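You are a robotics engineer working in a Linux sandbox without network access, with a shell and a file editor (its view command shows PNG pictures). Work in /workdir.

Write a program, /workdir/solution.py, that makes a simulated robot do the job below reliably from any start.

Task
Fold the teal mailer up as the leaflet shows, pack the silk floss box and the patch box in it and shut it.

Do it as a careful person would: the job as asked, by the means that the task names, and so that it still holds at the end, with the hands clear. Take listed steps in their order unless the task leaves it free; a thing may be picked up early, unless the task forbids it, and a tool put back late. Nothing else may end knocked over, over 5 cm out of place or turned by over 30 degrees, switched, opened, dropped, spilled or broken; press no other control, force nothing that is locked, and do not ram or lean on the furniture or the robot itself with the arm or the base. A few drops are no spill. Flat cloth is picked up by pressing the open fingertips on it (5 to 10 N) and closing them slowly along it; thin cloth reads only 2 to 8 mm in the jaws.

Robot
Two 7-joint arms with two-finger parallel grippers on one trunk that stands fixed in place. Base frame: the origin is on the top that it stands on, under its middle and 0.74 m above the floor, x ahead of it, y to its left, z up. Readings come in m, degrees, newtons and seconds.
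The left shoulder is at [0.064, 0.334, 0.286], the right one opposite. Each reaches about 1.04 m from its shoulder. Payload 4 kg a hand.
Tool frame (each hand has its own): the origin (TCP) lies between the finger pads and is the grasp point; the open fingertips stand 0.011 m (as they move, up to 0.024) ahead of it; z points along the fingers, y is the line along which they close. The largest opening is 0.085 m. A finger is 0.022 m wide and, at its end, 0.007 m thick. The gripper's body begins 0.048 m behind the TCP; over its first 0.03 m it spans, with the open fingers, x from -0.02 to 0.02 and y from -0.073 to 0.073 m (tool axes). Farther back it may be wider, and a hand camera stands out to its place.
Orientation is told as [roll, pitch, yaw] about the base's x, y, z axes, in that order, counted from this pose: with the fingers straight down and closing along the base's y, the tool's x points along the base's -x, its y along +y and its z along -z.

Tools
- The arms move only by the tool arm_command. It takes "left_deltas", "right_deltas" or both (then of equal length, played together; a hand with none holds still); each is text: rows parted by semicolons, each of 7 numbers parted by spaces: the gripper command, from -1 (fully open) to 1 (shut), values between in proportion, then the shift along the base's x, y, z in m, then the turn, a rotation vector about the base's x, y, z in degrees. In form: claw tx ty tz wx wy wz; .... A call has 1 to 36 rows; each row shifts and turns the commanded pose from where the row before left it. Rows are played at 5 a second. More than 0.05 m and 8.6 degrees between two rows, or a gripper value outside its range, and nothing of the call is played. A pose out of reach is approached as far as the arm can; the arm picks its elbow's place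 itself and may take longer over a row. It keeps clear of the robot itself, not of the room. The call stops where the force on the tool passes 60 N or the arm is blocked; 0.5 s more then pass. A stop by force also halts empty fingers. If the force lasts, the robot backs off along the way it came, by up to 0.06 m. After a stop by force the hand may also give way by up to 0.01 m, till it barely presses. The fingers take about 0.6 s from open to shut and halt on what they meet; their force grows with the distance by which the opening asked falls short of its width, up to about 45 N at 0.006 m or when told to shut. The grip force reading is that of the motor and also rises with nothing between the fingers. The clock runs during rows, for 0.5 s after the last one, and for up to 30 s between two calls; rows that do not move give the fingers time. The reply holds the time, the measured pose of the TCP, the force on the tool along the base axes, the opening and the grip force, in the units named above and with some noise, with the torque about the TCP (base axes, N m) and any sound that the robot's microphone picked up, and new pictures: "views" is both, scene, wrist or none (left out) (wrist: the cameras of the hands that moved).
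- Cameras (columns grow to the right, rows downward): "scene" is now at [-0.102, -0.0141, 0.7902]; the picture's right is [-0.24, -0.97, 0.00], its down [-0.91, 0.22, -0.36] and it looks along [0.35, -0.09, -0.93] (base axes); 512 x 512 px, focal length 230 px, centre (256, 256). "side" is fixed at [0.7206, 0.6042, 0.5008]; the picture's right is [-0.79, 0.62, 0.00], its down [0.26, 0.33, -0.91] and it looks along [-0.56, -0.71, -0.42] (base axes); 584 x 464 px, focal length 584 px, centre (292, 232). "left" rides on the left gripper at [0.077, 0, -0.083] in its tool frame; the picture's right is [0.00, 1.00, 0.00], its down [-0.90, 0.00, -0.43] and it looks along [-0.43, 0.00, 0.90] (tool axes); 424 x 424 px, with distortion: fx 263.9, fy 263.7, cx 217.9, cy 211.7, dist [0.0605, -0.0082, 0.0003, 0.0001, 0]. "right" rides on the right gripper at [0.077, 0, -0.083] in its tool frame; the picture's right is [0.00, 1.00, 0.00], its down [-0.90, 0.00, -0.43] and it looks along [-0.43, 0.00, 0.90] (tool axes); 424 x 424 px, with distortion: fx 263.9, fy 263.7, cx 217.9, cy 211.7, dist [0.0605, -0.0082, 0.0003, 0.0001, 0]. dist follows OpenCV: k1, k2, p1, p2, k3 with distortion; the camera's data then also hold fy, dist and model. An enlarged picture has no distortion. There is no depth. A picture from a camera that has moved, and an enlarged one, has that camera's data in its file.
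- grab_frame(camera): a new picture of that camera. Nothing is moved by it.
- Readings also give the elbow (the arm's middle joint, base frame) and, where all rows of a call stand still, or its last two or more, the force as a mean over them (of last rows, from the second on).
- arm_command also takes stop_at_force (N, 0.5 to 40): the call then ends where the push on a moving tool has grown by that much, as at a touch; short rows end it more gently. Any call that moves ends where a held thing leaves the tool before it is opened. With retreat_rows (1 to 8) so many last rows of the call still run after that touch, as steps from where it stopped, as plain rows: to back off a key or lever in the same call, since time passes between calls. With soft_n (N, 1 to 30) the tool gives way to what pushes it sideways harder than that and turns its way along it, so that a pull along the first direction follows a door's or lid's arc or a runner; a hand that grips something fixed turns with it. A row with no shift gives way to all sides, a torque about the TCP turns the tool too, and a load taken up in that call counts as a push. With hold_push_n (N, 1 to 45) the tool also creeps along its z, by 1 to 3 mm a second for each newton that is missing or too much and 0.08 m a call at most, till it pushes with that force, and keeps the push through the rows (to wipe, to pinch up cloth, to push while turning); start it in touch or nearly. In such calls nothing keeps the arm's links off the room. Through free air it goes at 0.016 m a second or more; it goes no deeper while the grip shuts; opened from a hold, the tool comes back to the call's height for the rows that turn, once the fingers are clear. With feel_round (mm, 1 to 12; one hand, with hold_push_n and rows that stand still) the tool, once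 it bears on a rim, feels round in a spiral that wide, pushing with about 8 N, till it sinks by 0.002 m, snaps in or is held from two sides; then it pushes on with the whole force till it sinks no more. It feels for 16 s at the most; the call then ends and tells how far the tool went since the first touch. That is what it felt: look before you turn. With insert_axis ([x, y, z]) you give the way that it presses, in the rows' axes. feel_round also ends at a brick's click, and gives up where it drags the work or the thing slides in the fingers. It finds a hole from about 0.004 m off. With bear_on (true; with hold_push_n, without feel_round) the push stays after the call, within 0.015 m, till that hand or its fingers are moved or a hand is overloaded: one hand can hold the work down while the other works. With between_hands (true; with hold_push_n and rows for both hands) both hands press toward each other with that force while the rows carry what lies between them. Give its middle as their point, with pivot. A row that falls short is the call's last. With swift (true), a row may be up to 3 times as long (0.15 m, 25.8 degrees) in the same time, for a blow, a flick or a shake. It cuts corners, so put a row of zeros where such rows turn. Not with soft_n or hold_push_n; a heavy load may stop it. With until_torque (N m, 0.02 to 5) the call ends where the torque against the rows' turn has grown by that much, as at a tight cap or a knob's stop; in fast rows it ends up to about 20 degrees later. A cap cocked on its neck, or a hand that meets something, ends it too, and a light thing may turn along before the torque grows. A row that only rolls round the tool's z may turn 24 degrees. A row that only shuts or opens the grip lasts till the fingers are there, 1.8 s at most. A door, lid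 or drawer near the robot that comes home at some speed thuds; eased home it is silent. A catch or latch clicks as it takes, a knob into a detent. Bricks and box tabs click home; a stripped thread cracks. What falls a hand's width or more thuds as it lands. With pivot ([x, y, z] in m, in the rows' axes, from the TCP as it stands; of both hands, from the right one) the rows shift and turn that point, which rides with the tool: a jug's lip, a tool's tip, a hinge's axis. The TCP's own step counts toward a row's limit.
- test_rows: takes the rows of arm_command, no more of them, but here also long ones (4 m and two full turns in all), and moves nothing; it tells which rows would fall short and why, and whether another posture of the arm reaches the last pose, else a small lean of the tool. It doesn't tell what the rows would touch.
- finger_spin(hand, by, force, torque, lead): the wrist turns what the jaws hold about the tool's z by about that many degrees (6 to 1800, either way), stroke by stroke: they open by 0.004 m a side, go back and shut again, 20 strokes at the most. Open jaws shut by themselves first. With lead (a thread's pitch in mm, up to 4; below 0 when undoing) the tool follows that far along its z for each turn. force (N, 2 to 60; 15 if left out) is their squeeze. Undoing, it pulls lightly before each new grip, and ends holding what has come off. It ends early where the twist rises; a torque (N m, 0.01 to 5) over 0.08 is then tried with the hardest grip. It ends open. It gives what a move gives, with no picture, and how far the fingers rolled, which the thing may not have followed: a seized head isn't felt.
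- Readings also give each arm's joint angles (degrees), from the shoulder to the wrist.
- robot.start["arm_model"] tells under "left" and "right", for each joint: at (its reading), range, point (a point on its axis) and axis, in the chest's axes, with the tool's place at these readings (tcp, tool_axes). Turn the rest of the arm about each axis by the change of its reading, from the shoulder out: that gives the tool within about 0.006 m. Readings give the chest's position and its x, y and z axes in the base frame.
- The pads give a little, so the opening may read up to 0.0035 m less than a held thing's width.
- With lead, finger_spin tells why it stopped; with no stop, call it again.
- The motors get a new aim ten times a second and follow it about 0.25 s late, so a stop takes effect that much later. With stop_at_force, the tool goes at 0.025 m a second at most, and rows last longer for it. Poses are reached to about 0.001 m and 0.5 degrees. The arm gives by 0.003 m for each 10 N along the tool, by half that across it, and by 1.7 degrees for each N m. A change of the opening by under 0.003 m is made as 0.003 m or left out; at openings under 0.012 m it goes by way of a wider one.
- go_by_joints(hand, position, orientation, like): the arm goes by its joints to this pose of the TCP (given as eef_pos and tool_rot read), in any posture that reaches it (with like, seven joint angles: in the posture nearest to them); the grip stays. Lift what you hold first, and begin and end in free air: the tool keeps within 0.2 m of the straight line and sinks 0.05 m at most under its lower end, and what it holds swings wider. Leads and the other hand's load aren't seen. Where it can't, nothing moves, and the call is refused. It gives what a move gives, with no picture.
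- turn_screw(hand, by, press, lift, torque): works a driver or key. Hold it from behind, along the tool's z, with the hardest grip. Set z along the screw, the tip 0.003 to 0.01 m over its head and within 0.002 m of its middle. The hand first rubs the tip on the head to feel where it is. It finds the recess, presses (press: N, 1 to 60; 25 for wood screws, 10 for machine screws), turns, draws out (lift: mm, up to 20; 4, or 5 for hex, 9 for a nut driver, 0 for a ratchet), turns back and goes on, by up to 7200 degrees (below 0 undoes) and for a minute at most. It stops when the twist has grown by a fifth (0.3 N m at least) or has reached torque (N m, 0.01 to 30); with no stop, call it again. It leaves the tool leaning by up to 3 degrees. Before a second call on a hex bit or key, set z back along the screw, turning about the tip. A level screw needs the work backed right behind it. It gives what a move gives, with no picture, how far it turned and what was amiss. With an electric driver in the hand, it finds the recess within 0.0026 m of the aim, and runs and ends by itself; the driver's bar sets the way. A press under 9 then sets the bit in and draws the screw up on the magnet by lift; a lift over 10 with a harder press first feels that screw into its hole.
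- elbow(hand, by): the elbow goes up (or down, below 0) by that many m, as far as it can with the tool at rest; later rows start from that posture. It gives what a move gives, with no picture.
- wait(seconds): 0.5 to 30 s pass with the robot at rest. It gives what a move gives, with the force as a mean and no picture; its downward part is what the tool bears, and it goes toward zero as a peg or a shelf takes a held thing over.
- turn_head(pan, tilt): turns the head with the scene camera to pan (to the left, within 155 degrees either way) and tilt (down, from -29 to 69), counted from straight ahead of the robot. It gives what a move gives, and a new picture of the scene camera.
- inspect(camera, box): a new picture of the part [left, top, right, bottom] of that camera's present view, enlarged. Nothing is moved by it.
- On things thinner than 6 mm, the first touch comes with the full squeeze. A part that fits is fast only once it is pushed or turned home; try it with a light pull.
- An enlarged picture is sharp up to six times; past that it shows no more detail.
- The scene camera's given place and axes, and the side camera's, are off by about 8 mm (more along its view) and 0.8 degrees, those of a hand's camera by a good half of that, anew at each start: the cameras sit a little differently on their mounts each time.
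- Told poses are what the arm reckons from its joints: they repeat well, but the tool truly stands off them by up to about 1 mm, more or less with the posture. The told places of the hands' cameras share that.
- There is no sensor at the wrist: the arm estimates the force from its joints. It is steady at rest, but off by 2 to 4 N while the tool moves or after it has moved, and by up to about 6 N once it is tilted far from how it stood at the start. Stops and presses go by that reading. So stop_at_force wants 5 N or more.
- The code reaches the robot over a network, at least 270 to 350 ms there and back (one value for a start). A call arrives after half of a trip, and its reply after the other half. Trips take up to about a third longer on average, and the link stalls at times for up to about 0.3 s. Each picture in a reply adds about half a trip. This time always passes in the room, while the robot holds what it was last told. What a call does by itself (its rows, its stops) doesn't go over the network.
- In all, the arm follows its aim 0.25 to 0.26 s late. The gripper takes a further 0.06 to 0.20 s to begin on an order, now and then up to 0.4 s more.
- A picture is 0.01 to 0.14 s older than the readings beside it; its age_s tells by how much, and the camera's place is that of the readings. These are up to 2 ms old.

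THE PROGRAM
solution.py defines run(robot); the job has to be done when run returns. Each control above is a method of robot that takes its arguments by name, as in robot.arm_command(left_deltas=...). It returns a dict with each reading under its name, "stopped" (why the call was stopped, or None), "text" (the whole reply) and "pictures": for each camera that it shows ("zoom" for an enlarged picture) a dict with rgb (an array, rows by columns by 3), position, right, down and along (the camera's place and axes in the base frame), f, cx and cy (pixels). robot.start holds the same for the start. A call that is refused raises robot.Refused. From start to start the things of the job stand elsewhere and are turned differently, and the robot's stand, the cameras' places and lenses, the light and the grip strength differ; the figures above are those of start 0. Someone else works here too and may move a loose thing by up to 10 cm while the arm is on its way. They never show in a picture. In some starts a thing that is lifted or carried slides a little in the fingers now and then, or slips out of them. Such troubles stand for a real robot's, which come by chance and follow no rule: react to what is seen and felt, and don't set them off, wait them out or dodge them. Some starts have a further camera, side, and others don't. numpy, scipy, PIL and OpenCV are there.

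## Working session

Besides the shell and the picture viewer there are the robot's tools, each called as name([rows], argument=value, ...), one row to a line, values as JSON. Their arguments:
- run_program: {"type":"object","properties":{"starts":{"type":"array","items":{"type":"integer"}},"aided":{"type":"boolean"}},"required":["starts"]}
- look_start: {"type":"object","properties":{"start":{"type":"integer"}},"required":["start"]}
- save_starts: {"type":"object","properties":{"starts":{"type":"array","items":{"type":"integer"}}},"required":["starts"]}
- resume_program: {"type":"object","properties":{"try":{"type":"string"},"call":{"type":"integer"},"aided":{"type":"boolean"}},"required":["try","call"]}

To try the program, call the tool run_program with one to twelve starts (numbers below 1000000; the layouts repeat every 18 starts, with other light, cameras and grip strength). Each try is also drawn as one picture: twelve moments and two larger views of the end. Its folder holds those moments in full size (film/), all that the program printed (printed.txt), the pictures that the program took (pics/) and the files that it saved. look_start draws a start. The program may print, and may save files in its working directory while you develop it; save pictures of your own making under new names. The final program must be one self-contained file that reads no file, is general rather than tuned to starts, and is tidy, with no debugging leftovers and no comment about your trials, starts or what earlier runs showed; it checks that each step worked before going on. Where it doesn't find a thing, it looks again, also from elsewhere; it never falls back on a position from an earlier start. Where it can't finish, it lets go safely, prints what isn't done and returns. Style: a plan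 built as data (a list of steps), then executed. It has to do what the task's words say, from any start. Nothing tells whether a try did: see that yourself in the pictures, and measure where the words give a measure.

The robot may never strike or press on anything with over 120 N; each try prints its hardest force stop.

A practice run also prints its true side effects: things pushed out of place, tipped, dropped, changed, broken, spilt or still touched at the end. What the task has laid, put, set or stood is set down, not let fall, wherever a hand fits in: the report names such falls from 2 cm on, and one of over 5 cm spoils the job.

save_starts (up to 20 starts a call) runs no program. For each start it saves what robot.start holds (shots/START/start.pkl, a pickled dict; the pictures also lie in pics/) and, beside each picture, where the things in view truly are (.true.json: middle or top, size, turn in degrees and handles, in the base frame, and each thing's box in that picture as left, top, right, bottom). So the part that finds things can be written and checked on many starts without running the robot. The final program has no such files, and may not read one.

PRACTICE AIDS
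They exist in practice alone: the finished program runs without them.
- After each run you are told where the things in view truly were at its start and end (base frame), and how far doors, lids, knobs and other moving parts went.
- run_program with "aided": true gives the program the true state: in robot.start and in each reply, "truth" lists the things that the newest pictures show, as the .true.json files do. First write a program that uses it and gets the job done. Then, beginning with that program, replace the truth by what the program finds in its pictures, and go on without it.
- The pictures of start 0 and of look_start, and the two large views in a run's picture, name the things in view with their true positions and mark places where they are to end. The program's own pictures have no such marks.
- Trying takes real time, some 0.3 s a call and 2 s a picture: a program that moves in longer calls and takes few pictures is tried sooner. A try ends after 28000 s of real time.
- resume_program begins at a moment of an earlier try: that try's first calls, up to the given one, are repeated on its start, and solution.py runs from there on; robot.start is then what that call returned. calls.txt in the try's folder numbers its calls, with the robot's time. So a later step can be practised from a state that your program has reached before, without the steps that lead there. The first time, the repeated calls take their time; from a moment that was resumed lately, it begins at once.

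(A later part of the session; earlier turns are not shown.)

```bash
cd /workdir && cat src/e_push.py src/e_skill.py src/e_wall.py src/f_carry.py
```

```text
# ---------------------------------------------------------------- sliding the flat blank

BALANCE = np.array([0.0, 0.055, 0.0])       # where the flat blank's weight acts
GYRATION = 0.125                            # mean lever of its friction on the table
FREE_STRIP = (-0.07, 0.36)                  # depths of the table that the blank may cover
DRAG_YIELD = 0.55                           # how much of a pressed fingertip's way it follows
# Places on the right half of the rim where a fingertip can push: x, y, the inward direction
# and how far from it the push may point without slipping.
PUSH_PLACES = (
    (0.03, -0.1035, 90, 18), (0.06, -0.1035, 90, 18), (0.085, -0.1015, 90, 15),
    (0.1227, -0.068, 180, 18), (0.1227, -0.0487, 135, 45), (0.16, -0.0434, 90, 18),
    (0.183, -0.0424, 90, 18), (0.2007, -0.024, 180, 15), (0.2007, 0.024, 180, 15),
    (0.183, 0.0424, 270, 18), (0.16, 0.0434, 270, 18), (0.1227, 0.0487, 225, 45),
    (0.1227, 0.068, 180, 15), (0.1193, 0.158, 180, 12), (0.10, 0.178, 251, 18),
    (0.067, 0.215, 180, 18), (0.03, 0.2455, 270, 18), (0.0, 0.2455, 270, 18))
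Push = namedtuple("Push", "point inward direction length shift spin")


def blank_pushes():
    """Every push, with the shift of the balance point and the spin that follow from it."""
    pushes = []
    for (x, y, inward, spread), s in itertools.product(PUSH_PLACES, SIDES):
        point, mirror = np.array([s * x, y, 0.0]), [s, 1, 1]
        for slant in np.linspace(-spread, spread, 3 if spread < 30 else 7):
            force = heading(inward + slant) * mirror
            rate = cross(point - BALANCE, force)[2] / GYRATION ** 2
            velocity = force + rate * cross(UP, point - BALANCE)
            for length in (0.015, 0.03, 0.05, 0.08, 0.12, 0.17):
                spin = np.degrees(rate * length / norm(velocity))
                if length < 0.09 or abs(spin) > 170 * length:
                    shift = turn(spin / 2 * UP) @ force * length / norm(velocity)
                    pushes.append(Push(point, heading(inward) * mirror, unit(velocity), length,
                                       shift * np.sinc(spin / 360), spin))
    for azimuth, length in itertools.product(range(0, 360, 15), (0.015, 0.03, 0.05, 0.075)):
        way = heading(azimuth)
        pushes.append(Push(BALANCE, None, way, length / DRAG_YIELD, length * way, 0.0))
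    return pushes


def after_push(mailer, push, share=1.0):
    yaw = mailer.yaw + share * push.spin
    shift = (turn((share - 1) * push.spin / 2 * UP) @ push.shift * share
             * np.sinc(share * push.spin / 360) / np.sinc(push.spin / 360))
    return mailer.moved(mailer.at(*(BALANCE + shift)) - turn(yaw * UP) @ BALANCE, yaw)


def distance_left(places, yaws, goal):
    """How far poses of the blank (balance point as a complex number, yaw) are from a goal."""
    return np.hypot(abs(places - complex(*goal.at(*BALANCE)[:2])), 0.0035 * wrap(yaws - goal.yaw))


def ranked_pushes(mailer, goal, furniture):
    """The pushes, best first, each judged together with the best one that could follow it."""
    pushes = blank_pushes()
    shifts = np.array([complex(*push.shift[:2]) for push in pushes])
    spins = np.array([push.spin for push in pushes])
    points = np.array([complex(*(push.point - BALANCE)[:2]) for push in pushes])
    rim = (np.vstack([panel.outline for panel in PANELS.values()]) - BALANCE) @ [1, 1j, 0]

    feet, ys = furniture[furniture[:, 2] < 0.01], np.arange(-1, 1, 0.02)
    limits = [(feet[abs(feet[:, 1] - y) < 0.04, 0] - 0.045).min(initial=FREE_STRIP[1]) for y in ys]

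    def outside(places, yaws):
        spots = places[:, None] + np.exp(1j * np.radians(yaws))[:, None] * rim
        return (np.maximum(FREE_STRIP[0] - spots.real.min(1), 0)
                + np.maximum((spots.real - np.interp(spots.imag, ys, limits)).max(1), 0))

    place, facing = complex(*mailer.at(*BALANCE)[:2]), complex(*mailer.x[:2])
    places, yaws = place + shifts * facing, mailer.yaw + spins
    facings = np.exp(1j * np.radians(yaws))[:, None]
    behind_post = ((places[:, None] + facings * points).real < 0.11) & (spins != 0)
    second = (distance_left(places[:, None] + facings * shifts, yaws[:, None] + spins, goal)
              + behind_post).min(1)
    first = distance_left(places, yaws, goal)
    cost = (np.minimum(first, 0.5 * first + 0.5 * second + 0.006) + 0.15 * abs(spins) * 0.0035
            + 2 * np.maximum(outside(places, yaws),
                             0.5 * outside((place + places) / 2, mailer.yaw + spins / 2)))
    return [pushes[i] for i in np.argsort(cost)
            if pushes[i].inward is None or mailer.at(*pushes[i].point)[0] > 0.09][:200]


def leans_to_try(amounts=(18, 32)):
    return [LEVEL] + [amount * heading(azimuth) for amount in amounts
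                      for azimuth in (0, 45, -45, 90, -90, 135, -135)]


def pushing_path(mailer, push, facing, lean):
    """A shut hand comes down beside the rim, then goes along with the blank that it pushes."""
    path = []
    for share in np.linspace(0, 1, int(push.length / 0.03) + 2):
        now = after_push(mailer, push, share)
        inward = now.axes @ push.inward
        R = attitude(facing * inward, lean)
        corners = tip_corners(R)
        drop = corners[:, 2].min()
        lead = (corners[corners[:, 2] < drop + 0.0025] @ inward).max()
        path.append(tip_at(now.at(*push.point) - lead * inward - drop * UP, R))
    beside = shifted(path[0], -0.022 * mailer.axes @ push.inward)
    return [shifted(beside, 0.04 * UP), beside] + path


def dragging_path(mailer, push, facing, lean):
    """A shut hand presses on the blank, ahead of the post, and draws it along."""
    way = mailer.axes @ push.direction * push.length
    spots = [mailer.at(x, y, CARD) - 0.2 * way
             for x in (-0.075, -0.04, 0, 0.04, 0.075) for y in np.arange(-0.06, 0.16, 0.03)]
    spot = min(spots, key=lambda p: norm(p + way / 2 - [0.18, 0, 0]))
    down = standing(spot, attitude(facing * Y + 0.5 * X, lean))
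    return [shifted(down, by) for by in (0.04 * UP, 0.004 * UP, -0.004 * UP, way - 0.004 * UP)]


def push_once(job, goal):
    rig, mailer, things = job.rig, job.mailer, job.things()
    busy = sorted(HANDS, key=lambda side: norm(rig.arms[side].pose.p - mailer.middle))
    for push in ranked_pushes(mailer, goal, rig.furniture):
        make_path = dragging_path if push.inward is None else pushing_path
        for lean, side, facing in itertools.product(leans_to_try(), busy, SIDES):
            path = make_path(mailer, push, facing, lean)
            rolls = [rig.arms[side].roll(pose) for pose in path]
            if np.ptp(rolls) < 120 and rig.fits(side, path, things, room=0.012, alone=True):
                rig.make_room(side, path, things)
                rig.go(side, path[0], things)
                job.confirm_mailer()
                rig.move(side, path[1:], 0.012)
                job.mailer = after_push(mailer, push)
                rig.withdraw(side, 0.05 * UP - 0.004 * job.mailer.axes @ push.direction)
                print('PUSH',side,push.inward is None,*push.point[:2],*push.direction[:2].round(3),round(push.length,3),*lean[:2].round(),*mailer.middle[:2],mailer.yaw,*job.mailer.middle[:2].round(3),round(job.mailer.yaw)) #DBG
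                return
    raise Failure("no hand can push the blank")


# ---------------------------------------------------------------- holding and folding flaps

TABLE_DEPTH = 0.27      # the table reaches at least this far ahead
Flap = namedtuple("Flap", "crease outward length")      # crease: a point on it, on the table


def swept(rig, side, path, count=7):
    """What an arm passes through on a path, as obstacles."""
    picks = np.unique(np.linspace(0, len(path) - 1, count).round().astype(int))
    return joined(*(rig.arms[side].spheres(path[i]) for i in picks))


def can_follow(rig, side, path, *things):
    rolls = [rig.arms[side].roll(pose) for pose in path]
    return abs(np.diff(rolls)).max() < 120 and rig.fits(side, path, *things, room=0.003, alone=True)


def find_hold(rig, side, spots, mailer, things):
    """A pose in which this hand can press one of the spots down, or None.

    It keeps off the slots in the floor, as a fingertip would stick in them."""
    slots = np.array([mailer.at(s * SLOT_X, y, CARD) for s in SIDES for y in (-0.006, 0.006)])
    spots = [spot for spot in spots if norm(slots - spot).min() > 0.0205 and spot[0] < TABLE_DEPTH]
    arm, obstacles = rig.arms[side], joined(POST, rig.furniture, things)
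    best = (-np.inf, None)
    for amount in (0, 10, 18, 26, 35):
        if best[0] > 0.016 - amount * 3e-4:
            break
        azimuths = np.linspace(0, 360, 1 + int(amount * 0.7), endpoint=False)
        for azimuth, spot, camera in itertools.product(azimuths, spots, (90, -90, 0, 180)):
            pose = poking(spot, attitude(heading(mailer.yaw + camera), amount * heading(azimuth)))
            if arm.slack(pose) > 4:
                room = min(arm.room(pose, obstacles), 0.016)
                if room > 0.002:
                    best = max(best, (room - amount * 3e-4, pose), key=lambda entry: entry[0])
    return best[1]


def pair_up(rig, options, states, *spared):
    """Of the options (path, spots), the first in which one hand can follow the path while the
    other one holds a spot down: (hand, path, hold), or None.

    The holding hand keeps off the mailer in all its states, the working one off what is spared."""
    panels = joined(*(state.spheres() for state in states))
    for path, spots in options:
        for side in sorted(HANDS, key=lambda side: -rig.arms[side].sign * (path[0].p - spots[0])[1]):
            if can_follow(rig, side, path, *spared):
                things = joined(panels[panels[:, 2] > spots[0][2] + 0.002], swept(rig, side, path))
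                hold = find_hold(rig, OTHER[side], spots, states[0], things)
                if hold:
                    return side, path, hold
    return None


def hold_down(job, side, hold):
    job.rig.go(side, shifted(hold, 0.03 * UP), job.things())
    job.confirm_mailer()
    job.rig.press(side, hold)


@contextmanager
def holding(job, options, states, *spared):
    """One hand holds the mailer down while the other works; gives that hand and its path."""
    rig = job.rig
    found = pair_up(rig, options, states, *spared)
    if not found:
        raise Failure("the hands cannot both reach the mailer")
    side, path, hold = found
    print('hold',OTHER[side],job.mailer.axes.T@(tip_of(hold)-job.mailer.middle),hold.R[:,2].round(2),hold.R[:,0].round(1),'work',job.mailer.axes.T@(tip_of(path[0])-job.mailer.middle),path[0].R[:,2].round(2)) #DBG
    hold_down(job, OTHER[side], hold)
    rig.travel(side, path[0], job.things())
    yield side, path[1:]
    rig.travel(side, rig.arms[side].watching, job.things())
    rig.withdraw(OTHER[side], 0.04 * UP)


def flap_pose(flap, across, up, lean, aside):
    """The shut hand with the lower edge of its side that faces the crease at (across, up)."""
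    R = turn(cross(UP, flap.outward) * lean) @ attitude(flap.outward, aside)
    low = PAD_THICKNESS * sin(norm(aside))
    return tip_at(flap.crease + across * flap.outward + (up + low) * UP, R, x=-PAD_WIDTH / 2)


def asides(flap):
    """Leans along the crease, which may bring a flap within reach."""
    along = cross(UP, flap.outward)
    return [amount * along * (1 if along[0] > 0 else -1) for amount in (0, 12, 24, -12, 34)]


FLICK_PRELOAD = 0.008       # how far the hand is sent into a flap's edge
FLICK_DEPTH = 0.0025        # and into the table


def flick_path(flap, aside, angle=60):
    """The fingertips bear on the edge of a flat flap and take it up by friction."""
    path = [flap_pose(flap, flap.length + 0.012, up, 0, aside) for up in (0.03, -FLICK_DEPTH)]
    for t in np.linspace(0, angle, int(angle / 5) + 1):
        path.append(flap_pose(flap, (flap.length - FLICK_PRELOAD) * cos(t),
                              (flap.length - 0.55 * FLICK_PRELOAD) * sin(t) - FLICK_DEPTH * cos(t),
                              min(t, 15), aside))
    return path + [shifted(path[-1], 0.025 * (cos(angle) * flap.outward + sin(angle) * UP))]


def flick_options(mailer, flap, spots):
    return ((flick_path(flap, aside), spots) for aside in asides(flap)), [mailer]


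def flick(job, name, flap, spots):
    """Raise a flat flap so far that it stays off the table when it springs back."""
    rig = job.rig
    with holding(job, *flick_options(job.mailer, flap, spots)) as (side, path):
        rig.move(side, path[:2] + path[1:-1], 0.008)
        dbg(job,'peak',side) #DBG
        rig.withdraw(side, path[-1].p - path[-2].p)
        job.expect({name: 24})


def bearing_pose(flap, edge, angle, depth, lean, aside):
    """The shut hand behind a panel that stands at an angle, its tip so far in from the edge.

    `edge` is (across, up) of that edge on the panel's outer face, from the flap's crease."""
    slope = max(angle, 90 - lean)
    across, up = (edge - depth * np.array([cos(slope), sin(slope)])
                  + PAD_WIDTH * max(0, -sin(angle + lean)) * np.array([sin(angle), -cos(angle)]))
    return flap_pose(flap, across, max(up, 0.0005 + PAD_WIDTH * sin(lean)), lean, aside)


def from_outside(flap, path):
    return [shifted(path[0], 0.02 * flap.outward + up * UP) for up in (0.04, 0)] + path


def sweep_path(flap, start, aside, lean, end=170):
    """Push a raised flap up and over."""
    return from_outside(flap, [
        bearing_pose(flap, np.array([flap.length * cos(t) + CARD / 2 * sin(t),
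                                     flap.length * sin(t) + CARD / 2 * (1 - cos(t))]),
                     t, 0.013, lean, aside)
        for t in np.linspace(start, end, int((end - start) / 8) + 2)])


def crease_wall(job, name, options, states):
    """Bend a wall far over and keep it there till it will stand upright by itself."""
    rig = job.rig
    with holding(job, options, states) as (side, path):
        rig.move(side, path[:-6], 0.015)
        rig.move(side, path[-6:], 0.008)
        dbg(job,'peak',side) #DBG
        rig.wait(20)
        rig.move(side, path[-2:max(1, len(path) - 14):-1], 0.02)
        rig.withdraw(side, path[0].p - path[1].p + 0.05 * UP)
        job.expect({name: 88, **{(name + " ear", s): -22 for s in SIDES}})


# ---------------------------------------------------------------- the back wall

BLANK_PLACES = {s: Mailer([0.167, -s * 0.138, 0], s * 55 - 90) for s in SIDES}


def tuck_flap(mailer):
    """The flat tuck flap, and the spots at which the lid can be held down beside it."""
    return (Flap(mailer.at(0, LID_Y + LID), mailer.y, TUCK),
            [mailer.at(0, y, CARD) for y in (0.15, 0.12, 0.17)])


def lift_tuck(job):
    flick(job, "tuck", *tuck_flap(job.mailer))


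def back_flap(mailer):
    far = np.sign(mailer.x[0])
    return (Flap(mailer.at(0, HALF_WIDTH), mailer.y, WALL),
            [mailer.at(far * x, y, CARD)
             for x, y in ((0.12, -0.03), (0.17, -0.025), (0.13, 0), (0.175, 0))])


def lid_swing_path(mailer, flap, aside):
    """Swing lid and back wall up by the tuck flap; the tip slides outward, or the lid buckles."""
    path = []
    for t in (0, 5, 10, *range(15, 126, 10)):
        give = min(t, 13)
        folds = {"back": mailer.folds["back"] * (1 - t / 125) + t, "lid": mailer.folds["lid"] + give,
                 "tuck": max(mailer.folds["tuck"], 20) + 0.7 * give}
        edge = mailer.folded(folds).on("tuck", 0, TUCK_END, -CARD / 2) - flap.crease
        path.append(bearing_pose(flap, np.array([edge @ mailer.y, edge[2]]), sum(folds.values()),
                                 np.interp(t, (0, 10, 125), (0.012, 0.028, 0.014)), 25, aside))
    return from_outside(flap, path)


def back_wall_states(mailer):
    return [mailer.folded({"back": angle}) for angle in (20, 90, 105, 120, 135, 150)]


def lid_swing_options(mailer):
    flap, spots = back_flap(mailer)
    return (((lid_swing_path(mailer, flap, aside), spots) for aside in asides(flap)),
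            back_wall_states(mailer))


def swing_lid_up(job):
    with holding(job, *lid_swing_options(job.mailer)) as (side, path):
        job.rig.move(side, path, 0.025)
        dbg(job,'peak',side) #DBG
        job.rig.move(side, path[-2:7:-1], 0.04)
        job.rig.withdraw(side, 0.02 * job.mailer.y + 0.04 * UP)
        job.expect({"back": 61})


def back_sweep_options(mailer, start):
    flap, spots = back_flap(mailer)
    return (((sweep_path(flap, start, aside, 35), spots) for aside in asides(flap)),
            back_wall_states(mailer))


def crease_back_wall(job):
    crease_wall(job, "back", *back_sweep_options(job.mailer, job.mailer.folds["back"] - 5))


def back_wall_has_room(job, blank):
    """Whether the lid can swing up where this blank lies, and both hands can do their parts."""
    rig = job.rig
    fixed = joined(POST, rig.furniture, *(arm.base for arm in rig.arms.values()))
    swing = joined(*(blank.folded({"back": angle}).spheres() for angle in range(10, 151, 10)))
    return (clearance(swing, fixed) > 0.004
            and max(outline[:, 0].max() for outline in blank.outlines().values()) < 0.38
            and all(pair_up(rig, *options) for options in (
                flick_options(blank, *tuck_flap(blank)), lid_swing_options(blank),
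                back_sweep_options(blank, 55))))


# ---------------------------------------------------------------- drawing the mailer by its lid

SIDE_PLACES = {s: Mailer([0.19, -s * 0.03, 0], 90 - s * 30) for s in SIDES}
LID_PLACES = {s: Mailer([0.19, s * 0.06, 0], 90 - s * 30) for s in SIDES}


def pinch_pose(mailer, name, x, y, facing, gap, slant=0):
    """The hand astride a panel, from its free edge, with the fingertips at its point (x, y)."""
    R = mailer.placings[name][0]
    normal, inward = facing * R[:, 2], -turn(slant * R[:, 2]) @ R @ PANELS[name].outward
    return tip_at(mailer.on(name, x, y), np.c_[cross(normal, inward), normal, inward], gap)


def mailer_room(job, mailer):
    """How well the mailer keeps off the robot and the furniture."""
    rig = job.rig
    reach = max(outline[:, 0].max() for outline in mailer.outlines().values())
    return min(clearance(mailer.spheres(), joined(POST, *(arm.base for arm in rig.arms.values()))),
               0.385 - reach)


def mailer_route(job, goal, straighter):
    """Places on the way to a goal, for the mailer to pass the post as widely as it can."""
    mailer, spin = job.mailer, wrap(goal.yaw - job.mailer.yaw)
    way = goal.middle - mailer.middle
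    shares = np.linspace(0, 1, int(max(abs(spin) / 8, norm(way) / 0.02)) + 3)
    routes = [[mailer.moved(mailer.middle + k ** delay * way + bulge * sin(180 * k) * X,
                            mailer.yaw + k * spin)
               .folded({"back": np.interp(k, (0, 1), (mailer.folds["back"], 93)),
                        "tuck": mailer.folds["tuck"] - (1 - k) * straighter}) for k in shares]
              for delay in (1, 2, 4) for bulge in (0, 0.02, -0.02)]
    return max(routes, key=lambda route: min(0.015, *(mailer_room(job, m) for m in route[1:-1])))


def draw_to(job, goal):
    """Take the standing lid by its tuck flap and slide the mailer to a place."""
    rig, routes = job.rig, [mailer_route(job, goal, straighter) for straighter in (0, 15)]
    busy = sorted(HANDS, key=lambda side: norm(rig.arms[side].pose.p - job.mailer.middle))
    for slant, route, side, facing in itertools.product((0, 12, -12, 24, -24), routes, busy, SIDES):
        grip = partial(pinch_pose, name="tuck", x=0, y=TUCK_END - 0.025, facing=facing, slant=slant)
        path = [grip(mailer, gap=0) for mailer in route]
        before, after = (grip(mailer, gap=0.06) for mailer in (route[0], route[-1]))
        above = backed_off(before, 0.05)
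        if can_follow(rig, side, [above] + path):
            print('draw',side,slant,round(min(mailer_room(job,m) for m in route),3)) #DBG
            rig.make_room(side, path, job.things())
            rig.go(side, above, job.things())
            job.confirm_mailer()
            rig.move(side, [before, path[0], path[0], path[0]])
            rig.move(side, [shifted(pose, 0.005 * UP) for pose in path] + path[-1:], 0.015)
            rig.withdraw(side, after.p - path[-1].p, after.gap)
            rig.withdraw(side, -0.05 * after.R[:, 2])
            job.mailer = route[-1]
            return
    raise Failure("no hand can draw the mailer to its place")


def right_front_wall(job):
    """Pinching the front wall in an upright hand stands it up straight."""
    rig, mailer = job.rig, job.mailer
    leaning = mailer.on("front", 0, -HALF_WIDTH - 0.04)
    for side, facing in itertools.product(HANDS, SIDES):
        R = attitude(facing * mailer.x, 4 * mailer.y)
        around = tip_at(flat(leaning) + 0.022 * UP, R, 0.045)
        shut = tip_at(mailer.at(0, -HALF_WIDTH, 0.02), R)
        above = shifted(around, 0.06 * UP)
        if rig.fits(side, [above, around, shut], alone=True):
            rig.go(side, above, job.things())
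            job.confirm_mailer()
            rig.move(side, [around])
            rig.move(side, [shut] * 4)
            rig.withdraw(side, LEVEL, 0.035)
            rig.withdraw(side, 0.06 * UP)
            job.expect({"front": 88})
            return
    raise Failure("no hand can reach the front wall")
```

```bash
cd /workdir && cat src/g_front.py src/h_side.py src/i_lid.py src/j_pack.py src/k_shut.py
```

```text
# ---------------------------------------------------------------- the front wall and the ears

def front_flap(mailer, x):
    return Flap(mailer.at(x, -HALF_WIDTH), -mailer.y, 0.056)


def lift_front_wall(job, s):
    mailer, x = job.mailer, s * 0.062
    flick(job, "front", front_flap(mailer, x),
          [mailer.at(s * along, y, CARD) for along, y in (
              (0.055, 0), (0.055, 0.015), (0.07, 0.028), (0.1, 0), (0.1, 0.015))])


def crease_front_wall(job):
    mailer = job.mailer
    crease_wall(job, "front",
                ((sweep_path(flap, mailer.folds["front"], aside, 30),
                  [mailer.at(s * (0.035 + apart), y, CARD) for y in (0.02, 0.028)])
                 for apart in (0.03, 0.05, 0.07, 0.09) for s in SIDES
                 for flap in [front_flap(mailer, s * 0.035)] for aside in asides(flap)[:3]),
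                [mailer.folded({"front": angle}) for angle in (60, 90, 120, 150)])


def finger_points(R, gap=0.0, fingers=SIDES):
    """Points along the edges of the fingers, from the point between their tips."""
    backs = np.arange(0, 0.05, 0.004)
    thick = np.interp(backs, (0, 0.017, 0.03, 0.05), (PAD_THICKNESS, 0.007, 0.014, 0.031))
    return np.array([R @ [i * PAD_WIDTH / 2, j * (gap / 2 + out), -back] for i in SIDES
                     for j in fingers for back, out in [(0, 0), *zip(backs, thick)]])


def ear_path(mailer, name, first, last):
    """The shut fingertips push an ear round, till it nearly lies against its wall.

    On the way the hand's attitude goes from `first` to `last`."""
    wall_side, s = 1 if name[0] == "back ear" else -1, name[1]
    path = []
    for t in np.linspace(mailer.folds[name], 170, 15):
        R = turn(turn_between(first, last) * np.clip(t / 110, 0, 1)) @ first
        fingers = finger_points(R) + 0.014 * R[:, 2]
        now = mailer.folded({name: t})
        _, upward, inward = now.placings[name][0].T
        lead = (fingers[fingers @ upward * wall_side < 0.013] @ inward).max()
        touch = now.on(name, s * (EAR_X + 0.03), wall_side * (HALF_WIDTH + 0.03), -CARD / 2)
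        path.append(tip_at(touch - lead * inward + 0.014 * R[:, 2], R))
    behind = shifted(path[0], 0.008 * wall_side * mailer.y)
    return [shifted(behind, 0.03 * s * mailer.x + 0.05 * UP),
            shifted(behind, 0.03 * s * mailer.x), behind] + path


def fold_ear(job, name):
    mailer, s = job.mailer, name[1]
    spots = [mailer.at(-s * x, y, CARD) for x in (0.04, 0.055) for y in (0, -0.015)]

    def toward(slant):
        return s * cos(slant) * mailer.x - sin(slant) * mailer.y

    if name[0] == "front ear":
        turns = [[attitude(toward(camera), amount * toward(60))] * 2
                 for amount in (0, 12) for camera in (0, 90)]
    else:
        turns = [(attitude(toward(10), 45 * toward(slant)), attitude(toward(80), 22 * toward(70)))
                 for slant in (30, 42, 54)]
    options = ((ear_path(mailer, name, first, last), spots) for first, last in turns)
    with holding(job, options, [mailer]) as (side, path):
        job.rig.move(side, path[:10], 0.015)
        job.rig.move(side, path[10:], 0.008)
        dbg(job,'peak',side) #DBG
        job.rig.move(side, path[-2:8:-1], 0.015)
        job.rig.withdraw(side, 0.01 * s * mailer.x + 0.06 * UP)
        wall = PANELS[name].parent
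        job.expect({name: 86, wall: min(mailer.folds[wall], 75)})


# ---------------------------------------------------------------- the side walls

LID_PARTS = ("lid", "tuck", ("wing", 1), ("wing", -1))


def side_folds(s, outer, top, inner):
    return {("outer", s): outer, ("top", s): top, ("inner", s): inner}


def lift_inner_wall(job, s):
    mailer, y = job.mailer, -0.022
    flick(job, ("inner", s),
          Flap(mailer.at(s * (INNER_X - TOP / 2), y), s * mailer.x, INNER + TOP / 2),
          [mailer.at(s * x, y, CARD) for x in (0.12, 0.11, 0.10)])


def holding_far_end(job, s, paths, distances):
    """Hold the mailer down so far beyond its middle, or by the other side wall once that stands."""
    mailer = job.mailer
    spots = [mailer.at(-s * x, y, CARD) for x in distances for y in (0, -0.015)]
    if mailer.folds["outer", -s] > 80:
        spots = [mailer.at(-s * RIM_X, y, RIM_Z) for y in (0, -0.015)]
    return holding(job, ((path, spots) for path in paths),
                   [mailer, mailer.folded(side_folds(s, 90, 50, 40))], mailer.spheres(LID_PARTS))


def strip_path(mailer, s, y, aside):
    """The shut fingertips raise the side wall, take it again lower down and wipe over its top.

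    Under load they only ever slide toward the free edge; the other way they would stick."""
    flap = Flap(mailer.at(s * HALF_LENGTH, y), s * mailer.x, WALL)
    path = []
    for outer, give, depth in ((0, 0, 0.013), (4, 12, 0.022), (25, 14, 0.019), (45, 14, 0.015),
                               (62, 14, 0.012), (76, 14, 0.009), (55, 8, 0.011), (28, 0, 0.012)):
        folds = side_folds(s, outer, mailer.folds["top", s] + give / 2, mailer.folds["inner", s] + give)
        edge = mailer.folded(folds).on(("inner", s), s * (INNER_X + INNER), y, -CARD / 2)
        path.append(bearing_pose(flap, np.array([(edge - flap.crease) @ flap.outward, edge[2]]),
                                 sum(folds.values()), depth, 30, aside))
    return from_outside(flap, path) + [
        flap_pose(flap, x - HALF_LENGTH, z, lean, aside) for x, z, lean in (
            (0.170, 0.042, 30), (0.138, 0.042, 30), (0.120, 0.057, 25), (0.100, 0.066, 10),
            (0.083, 0.069, 0), (0.074, 0.067, 0), (0.067, 0.062, 0), (0.063, 0.055, 0))]


def crease_strip(job, s):
    """Crease the strip on top of a side wall; else the inner wall's crease would take all the bend."""
    rig, mailer = job.rig, job.mailer
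    paths = (strip_path(mailer, s, y, -aside * mailer.y)
             for aside in (10, 18, 26) for y in (-0.01, -0.02))
    with holding_far_end(job, s, paths, (0.055, 0.045)) as (side, path):
        rig.move(side, path[:-4], 0.012)
        rig.move(side, path[-4:], 0.005)
        rig.wait(15)
        dbg(job,'held',side) #DBG
        rig.move(side, [path[-4], shifted(path[-6], 0.02 * s * mailer.x)], 0.012)
        job.expect(side_folds(s, 50, 55, 28))


def astride(mailer, s, aside, x, z, gap, lean=0):
    """The hand astride a side wall, with the tip of its outer finger at (x, z)."""
    R = turn(cross(UP, s * mailer.x) * lean) @ attitude(-mailer.y, -aside * mailer.y)
    return standing(mailer.at(s * (x - gap / 2 * cos(lean)), 0, z), R, gap)


def roll_path(mailer, s, aside):
    """The inner finger wipes the inner wall over and down while the outer one backs the wall."""
    return [astride(mailer, s, aside, *place) for place in (
        (0.185, 0.10, 0.045, 20), (0.18, 0.045, 0.045, 20), (0.125, 0.047, 0.045, 20),
        (0.088, 0.045, 0.045, 20), (0.087, 0.03, 0.037, 10), (0.087, 0.005, 0.032),
        (0.086, 0.007, 0.016), (RIM_X, 0.008, 0))]


def roll_side_wall(job, s):
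    """Roll the inner wall over the ears and push its tab into the floor."""
    rig, mailer = job.rig, job.mailer
    paths = (roll_path(mailer, s, aside) for aside in (16, 22, 12))
    with holding_far_end(job, s, paths, (0.11, 0.125)) as (side, path):
        rig.move(side, path[:2], 0.012)
        rig.move(side, path[2:] + path[-1:] * 2, 0.005)
        dbg(job,'squeezed',side) #DBG
        squeezed = rig.measured(side)
        rig.move(side, [squeezed._replace(gap=0.0125)] * 5)
        rig.withdraw(side, LEVEL, 0.03)
        rig.withdraw(side, 0.07 * UP)
        on_top = standing(flat(tip_of(squeezed)) - 0.0015 * s * mailer.x + RIM_Z * UP, squeezed.R)
        rig.move(side, [shifted(on_top, 0.015 * UP)] * 3)
        rig.move(side, [shifted(on_top, -0.008 * UP)] * 2, 0.004)
        dbg(job,'pressed',side) #DBG
        rig.withdraw(side, 0.04 * UP)
        job.expect({(name, s): 90 for name in ("outer", "top", "inner", "front ear", "back ear")})


# ---------------------------------------------------------------- wings, tuck flap and lid

def rim_spots(mailer, s):
    return [mailer.at(s * RIM_X, y, RIM_Z) for y in (0, -0.015)]


def wing_path(mailer, s, first, last):
    """The shut fingertips push a wing round till it lies against the lid, which gives a little."""
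    path = []
    sweep = [(t, 9 * cos(t) - 6 * (t > 150)) for t in np.linspace(mailer.folds["wing", s], 172, 15)]
    for t, lid in sweep + [(174, -17)]:
        R = turn(turn_between(first, last) * np.clip(t / 110, 0, 1)) @ first
        now = mailer.folded({("wing", s): t, "lid": lid + mailer.folds["lid"]})
        inward, fingers = now.placings["wing", s][0][:, 2], finger_points(R)
        lead = (fingers[fingers @ R[:, 2] > -0.022] @ inward).max()
        path.append(tip_at(now.on(("wing", s), s * 0.107, 0.152, -CARD / 2) - lead * inward, R))
    behind = shifted(path[0], 0.022 * mailer.y)
    return [shifted(behind, 0.06 * UP), behind] + path


def fold_wing(job, s):
    rig, mailer = job.rig, job.mailer

    def toward(slant):
        return s * cos(slant) * mailer.x - sin(slant) * mailer.y

    options = ((wing_path(mailer, s, attitude(toward(0), lean * toward(20)),
                          attitude(toward(90), 38 * toward(slant))), rim_spots(mailer, -s))
               for lean in (8, 18) for slant in (80, 65))
    with holding(job, options, [mailer]) as (side, path):
        rig.move(side, path[:12], 0.012)
        rig.move(side, path[12:], 0.006)
        rig.wait(4)
        dbg(job,'held',side) #DBG
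        rig.move(side, path[-2:7:-1], 0.012)
        rig.withdraw(side, 0.015 * s * mailer.x + 0.06 * UP)
        job.expect({("wing", s): 95})


def lid_states(mailer, lid, tuck, count=9):
    """The mailer on its way to these folds of lid and tuck flap."""
    return [mailer.folded({"lid": a, "tuck": b}) for a, b in
            np.linspace((mailer.folds["lid"], mailer.folds["tuck"]), (lid, tuck), count)]


def far_rim_spots(mailer):
    return rim_spots(mailer, np.sign(mailer.x[0]))


def crease_tuck(job):
    """Crease the tuck flap, and with it lean the lid back so that a hand fits into the mailer."""
    rig, mailer = job.rig, job.mailer
    states = lid_states(mailer, -76, 115)
    rest = mailer.folded({"lid": -38, "tuck": 58})

    def path_for(facing, slant):
        grip = partial(pinch_pose, name="tuck", x=0, y=TUCK_END - 0.022, facing=facing, slant=slant)
        around = grip(mailer, gap=0.05)
        return [backed_off(around, 0.05), around] + [grip(state, gap=0) for state in states + [rest]]

    options = ((path_for(facing, slant), far_rim_spots(mailer))
               for slant in (0, 12, -12) for facing in SIDES)
    with holding(job, options, states) as (side, path):
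        rig.move(side, path[:2] + path[1:2] * 2)
        rig.move(side, path[2:-1], 0.008)
        dbg(job,'peak',side) #DBG
        rig.wait(5)
        rig.move(side, path[-1:], 0.008)
        rig.withdraw(side, LEVEL, 0.04)
        rig.withdraw(side, -0.05 * path[-1].R[:, 2])
        job.mailer = rest


# ---------------------------------------------------------------- the two boxes

GRIP_HEIGHT = 0.005         # of the fingertips over the underside of a box that they hold
OPEN_FOR_BOX = 0.078
WORK_WIDTH = 0.31           # the folding takes up the table so far to either side


def grips(box, leans):
    """Ways to take a box by its sides, near one end: the pose, and the way to that end."""
    length, width, height = box.size
    for lean, end, facing in itertools.product(leans, SIDES, SIDES):
        along = end * box.axes[:, 0]
        spot = box.middle + (0.5 * length - 0.028) * along + (GRIP_HEIGHT - height / 2) * UP
        yield standing(spot, attitude(facing * along, lean * along), width), along


def carried(pose, box, place):
    """The pose in which a hand that took a box in this pose has it at a place."""
    spin = place.axes @ box.axes.T
    return Pose(place.middle + spin @ (pose.p - box.middle), spin @ pose.R, pose.gap)


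def packing_path(mailer, box, grip, along, way, support):
    """Lower a box into the mailer as far as the walls let the fingers in.

    It is tipped so that its free end comes down on the support, at that height."""
    length, width, height = box.size
    level = turn((azimuth_of(way * mailer.x) - azimuth_of(along)) * UP)
    for tilt in range(15):
        axes = turn(cross(way * mailer.x, UP) * tilt) @ level @ box.axes
        rise = support + 0.001 + length / 2 * sin(tilt) + height / 2 * cos(tilt)
        pose = carried(grip, box, box._replace(middle=mailer.at(0, 0.0005, rise), axes=axes))
        fingers = tip_of(pose) + finger_points(pose.R, width + 0.008) - mailer.middle
        short = RIM_Z - fingers[abs(fingers @ mailer.y) > HALF_WIDTH - 0.002, 2].min()
        if short <= 0:
            break
    return [shifted(pose, (max(short, 0) + up) * UP - ahead * mailer.y)
            for up, ahead in ((0.17, 0.03), (0.08, 0.02), (0.045, 0.005), (0, 0))]


def packing_options(mailer, box, support):
    for grip, along in grips(box, (12, 0, -12)):
        yield grip, (packing_path(mailer, box, grip, along, way, support) for way in SIDES)


def table_options(box, spots):
    def paths(grip, spot):
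        for spin in (0, 45, -45, 90, -90, 135, -135, 180):
            place = box._replace(middle=spot + box.size[2] / 2 * UP, axes=turn(spin * UP) @ box.axes)
            yield [shifted(carried(grip, box, place), up * UP) for up in (0.08, 0.02, 0.0005)]

    for spot in spots:
        for grip, _ in grips(box, (0, -12, 12, -22, 22, -32, 32, 42)):
            yield grip, paths(grip, spot)


def find_carry(job, name, options):
    """The first grip and path to set a box down that one hand can do: (hand, grip, path), or None."""
    rig, box = job.rig, job.boxes[name]
    others, flaps = job.things(without=name), job.mailer.spheres(LID_PARTS[1:])
    for grip, paths in options:
        reach = [shifted(grip, up * UP)._replace(gap=OPEN_FOR_BOX) for up in (0, 0.08)]
        sides = [side for side in HANDS if rig.fits(side, reach, others, room=0.006, alone=True)]
        for path, side in itertools.product(paths if sides else (), sides):
            if (rig.fits(side, path, room=0.012, alone=True)
                    and rig.fits(side, path, flaps, room=0.003, alone=True)):
                return side, grip, path
    return None


def reach_for(job, name, options):
    """Bring a hand over a box, which is looked at again from there: (hand, grip, path), or None."""
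    rig = job.rig
    looked = None
    for _ in range(4):
        found = find_carry(job, name, options(job.boxes[name]))
        if not found:
            return None
        side, grip, path = found
        above = shifted(grip, 0.08 * UP)._replace(gap=OPEN_FOR_BOX)
        if looked == side and rig.is_near(side, above, 0.025):
            return found
        rig.make_room(side, [above, grip] + path, job.things())
        rig.go(side, above, job.things())
        job.look_closely(name, side)
        looked = side
    raise Failure(f"the {name} does not stay where it is seen")


def carry(job, name, side, grip, path):
    """Take a box, check that it is held, and set it down at the end of a path."""
    rig, box, others = job.rig, job.boxes[name], job.things(without=name)
    print('box',name,side,grip.R[:,2].round(2),path[-1].R[:,2].round(2),tip_of(path[-1])) #DBG
    squeeze = [pose._replace(gap=grip.gap - 0.007) for pose in (grip, shifted(grip, 0.08 * UP), *path)]

    def move_holding(poses, step):
        rig.move(side, poses, step)
        if abs(rig.measured(side).gap - grip.gap + 0.001) > 0.0035:
            raise Failure(f"the {name} is not in the hand")

    job.unsure.add(name)
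    rig.move(side, [pose._replace(gap=OPEN_FOR_BOX) for pose in squeeze[1::-1]], 0.02)
    move_holding(squeeze[:1] * 4, 0.02)
    rig.arms[side].take(box_spheres(box), grip)
    move_holding(squeeze[1:2], 0.02)
    rig.go(side, squeeze[2], others)
    move_holding(squeeze[3:-1], 0.02)
    rig.move(side, squeeze[-1:], 0.008)
    dbg(job,'down',side) #DBG
    rig.arms[side].take(joined(), grip)
    loose = [pose._replace(gap=grip.gap + 0.008) for pose in reversed(path)]
    rig.move(side, loose[:1] * 2 + loose, 0.02)
    spin = path[-1].R @ grip.R.T
    job.boxes[name] = box._replace(middle=path[-1].p + spin @ (box.middle - grip.p),
                                   axes=turn(azimuth_of(spin @ box.axes[:, 0]) * UP))


def set_aside(job, name, spots):
    """Set a box down at the first of these spots that is free."""
    corners = np.vstack(list(job.mailer.outlines().values()))
    taken = joined(job.things(without=name), np.c_[corners, np.full(len(corners), 0.01)])
    spots = [spot for spot in spots if is_on_table(job.table, spot, 0.07)
             and clearance(np.array([[*spot, 0.075]]), taken) > 0]
    found = reach_for(job, name, partial(table_options, spots=spots))
    if not found:
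        raise Failure(f"no hand can move the {name}")
    carry(job, name, *found)


def is_out_of_the_way(job, name):
    return abs(box_spheres(job.boxes[name])[:, 1]).min() > WORK_WIDTH


def clear_away(job, name):
    side = np.sign(job.boxes[name].middle[1])
    set_aside(job, name, [np.array([0.18, s * y, 0]) for y in (0.56, 0.48, 0.68, 0.39)
                          for s in (side, -side)])


def is_packed(job, name):
    return name in job.packed


def pack(job, name):
    """Put a box in the mailer; if no upright hand can take it, it is first brought nearer."""
    found = reach_for(job, name, partial(packing_options, job.mailer, support=job.fill_level()))
    if found:
        carry(job, name, *found)
    else:
        y = job.mailer.middle[1]
        set_aside(job, name, [np.array([0.2, y - np.sign(y) * by, 0]) for by in (0.22, 0.3, -0.22)])


# ---------------------------------------------------------------- shutting the lid

STRADDLE = 0.037        # opening of a hand that has one finger on the lid and one on the tuck flap


def tucking_path(mailer, camera):
    """The front finger steers the tuck flap behind the front wall; the other one bears on the lid."""
    stages = [(mailer.folds["lid"], mailer.folds["tuck"])]
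    stages += [stage for stage in ((-15, 78), (15, 92), (40, 109), (50, 116), (66, 115))
               if stage[0] > stages[0][0] + 5 or stage[0] > 45]
    path = []
    for lid, tuck in np.vstack([np.linspace(a, b, 5) for a, b in zip(stages, stages[1:])]):
        now = mailer.folded({"lid": lid, "tuck": tuck})
        R = attitude(camera, -max(0, lid + tuck / 2 - 90) * mailer.y)
        inward, ahead = now.placings["tuck"][0][:, 2], -np.sign(R[:, 1] @ mailer.y)
        touch = now.on("tuck", 0, TUCK_END - 0.021, -CARD / 2)
        path.append(tip_at(touch - abs(R[:, 1] @ inward) * PAD_THICKNESS / 2 * inward, R, STRADDLE,
                           y=ahead * (STRADDLE + PAD_THICKNESS) / 2))
    behind = shifted(path[0], -0.02 * mailer.placings["tuck"][0][:, 2])
    return [shifted(behind, 0.05 * UP), behind] + path + [shifted(path[-1], -0.014 * mailer.y)]


def shut_lid(job):
    """The holding hand leans out of the lid's way and leaves once the tuck flap is in."""
    rig, mailer = job.rig, job.mailer
    far = np.sign(mailer.x[0]) * mailer.x
    holder = "left" if far[1] > 0 else "right"
    side, spot = OTHER[holder], mailer.at(0, -0.012, RIM_Z) + (RIM_X + 0.0015) * far
    hold = max((poking(spot, attitude(facing * mailer.y, 42 * far)) for facing in SIDES),
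               key=rig.arms[holder].slack)
    path = max((tucking_path(mailer, facing * far) for facing in SIDES),
               key=lambda path: min(map(rig.arms[side].slack, path)))
    if not (rig.fits(holder, [hold], room=-0.01, alone=True) and can_follow(rig, side, path)):
        raise Failure("the hands cannot both reach the mailer")
    hold_down(job, holder, hold)
    rig.travel(side, path[0], job.things())
    rig.move(side, path[1:], 0.008)
    dbg(job,'tucked',side) #DBG
    job.expect({"lid": 90, "tuck": 90})
    rig.withdraw(holder, 0.012 * UP)
    rig.withdraw(holder, 0.03 * UP + 0.03 * far)
    on_lid = max(tip_of(path[-1], y=s * STRADDLE / 2)[2] for s in SIDES)
    rig.move(side, [shifted(path[-1], (RIM_Z - 0.006 - on_lid) * UP)], 0.004)
    rig.wait(10)
    rig.withdraw(side, 0.06 * UP)
```

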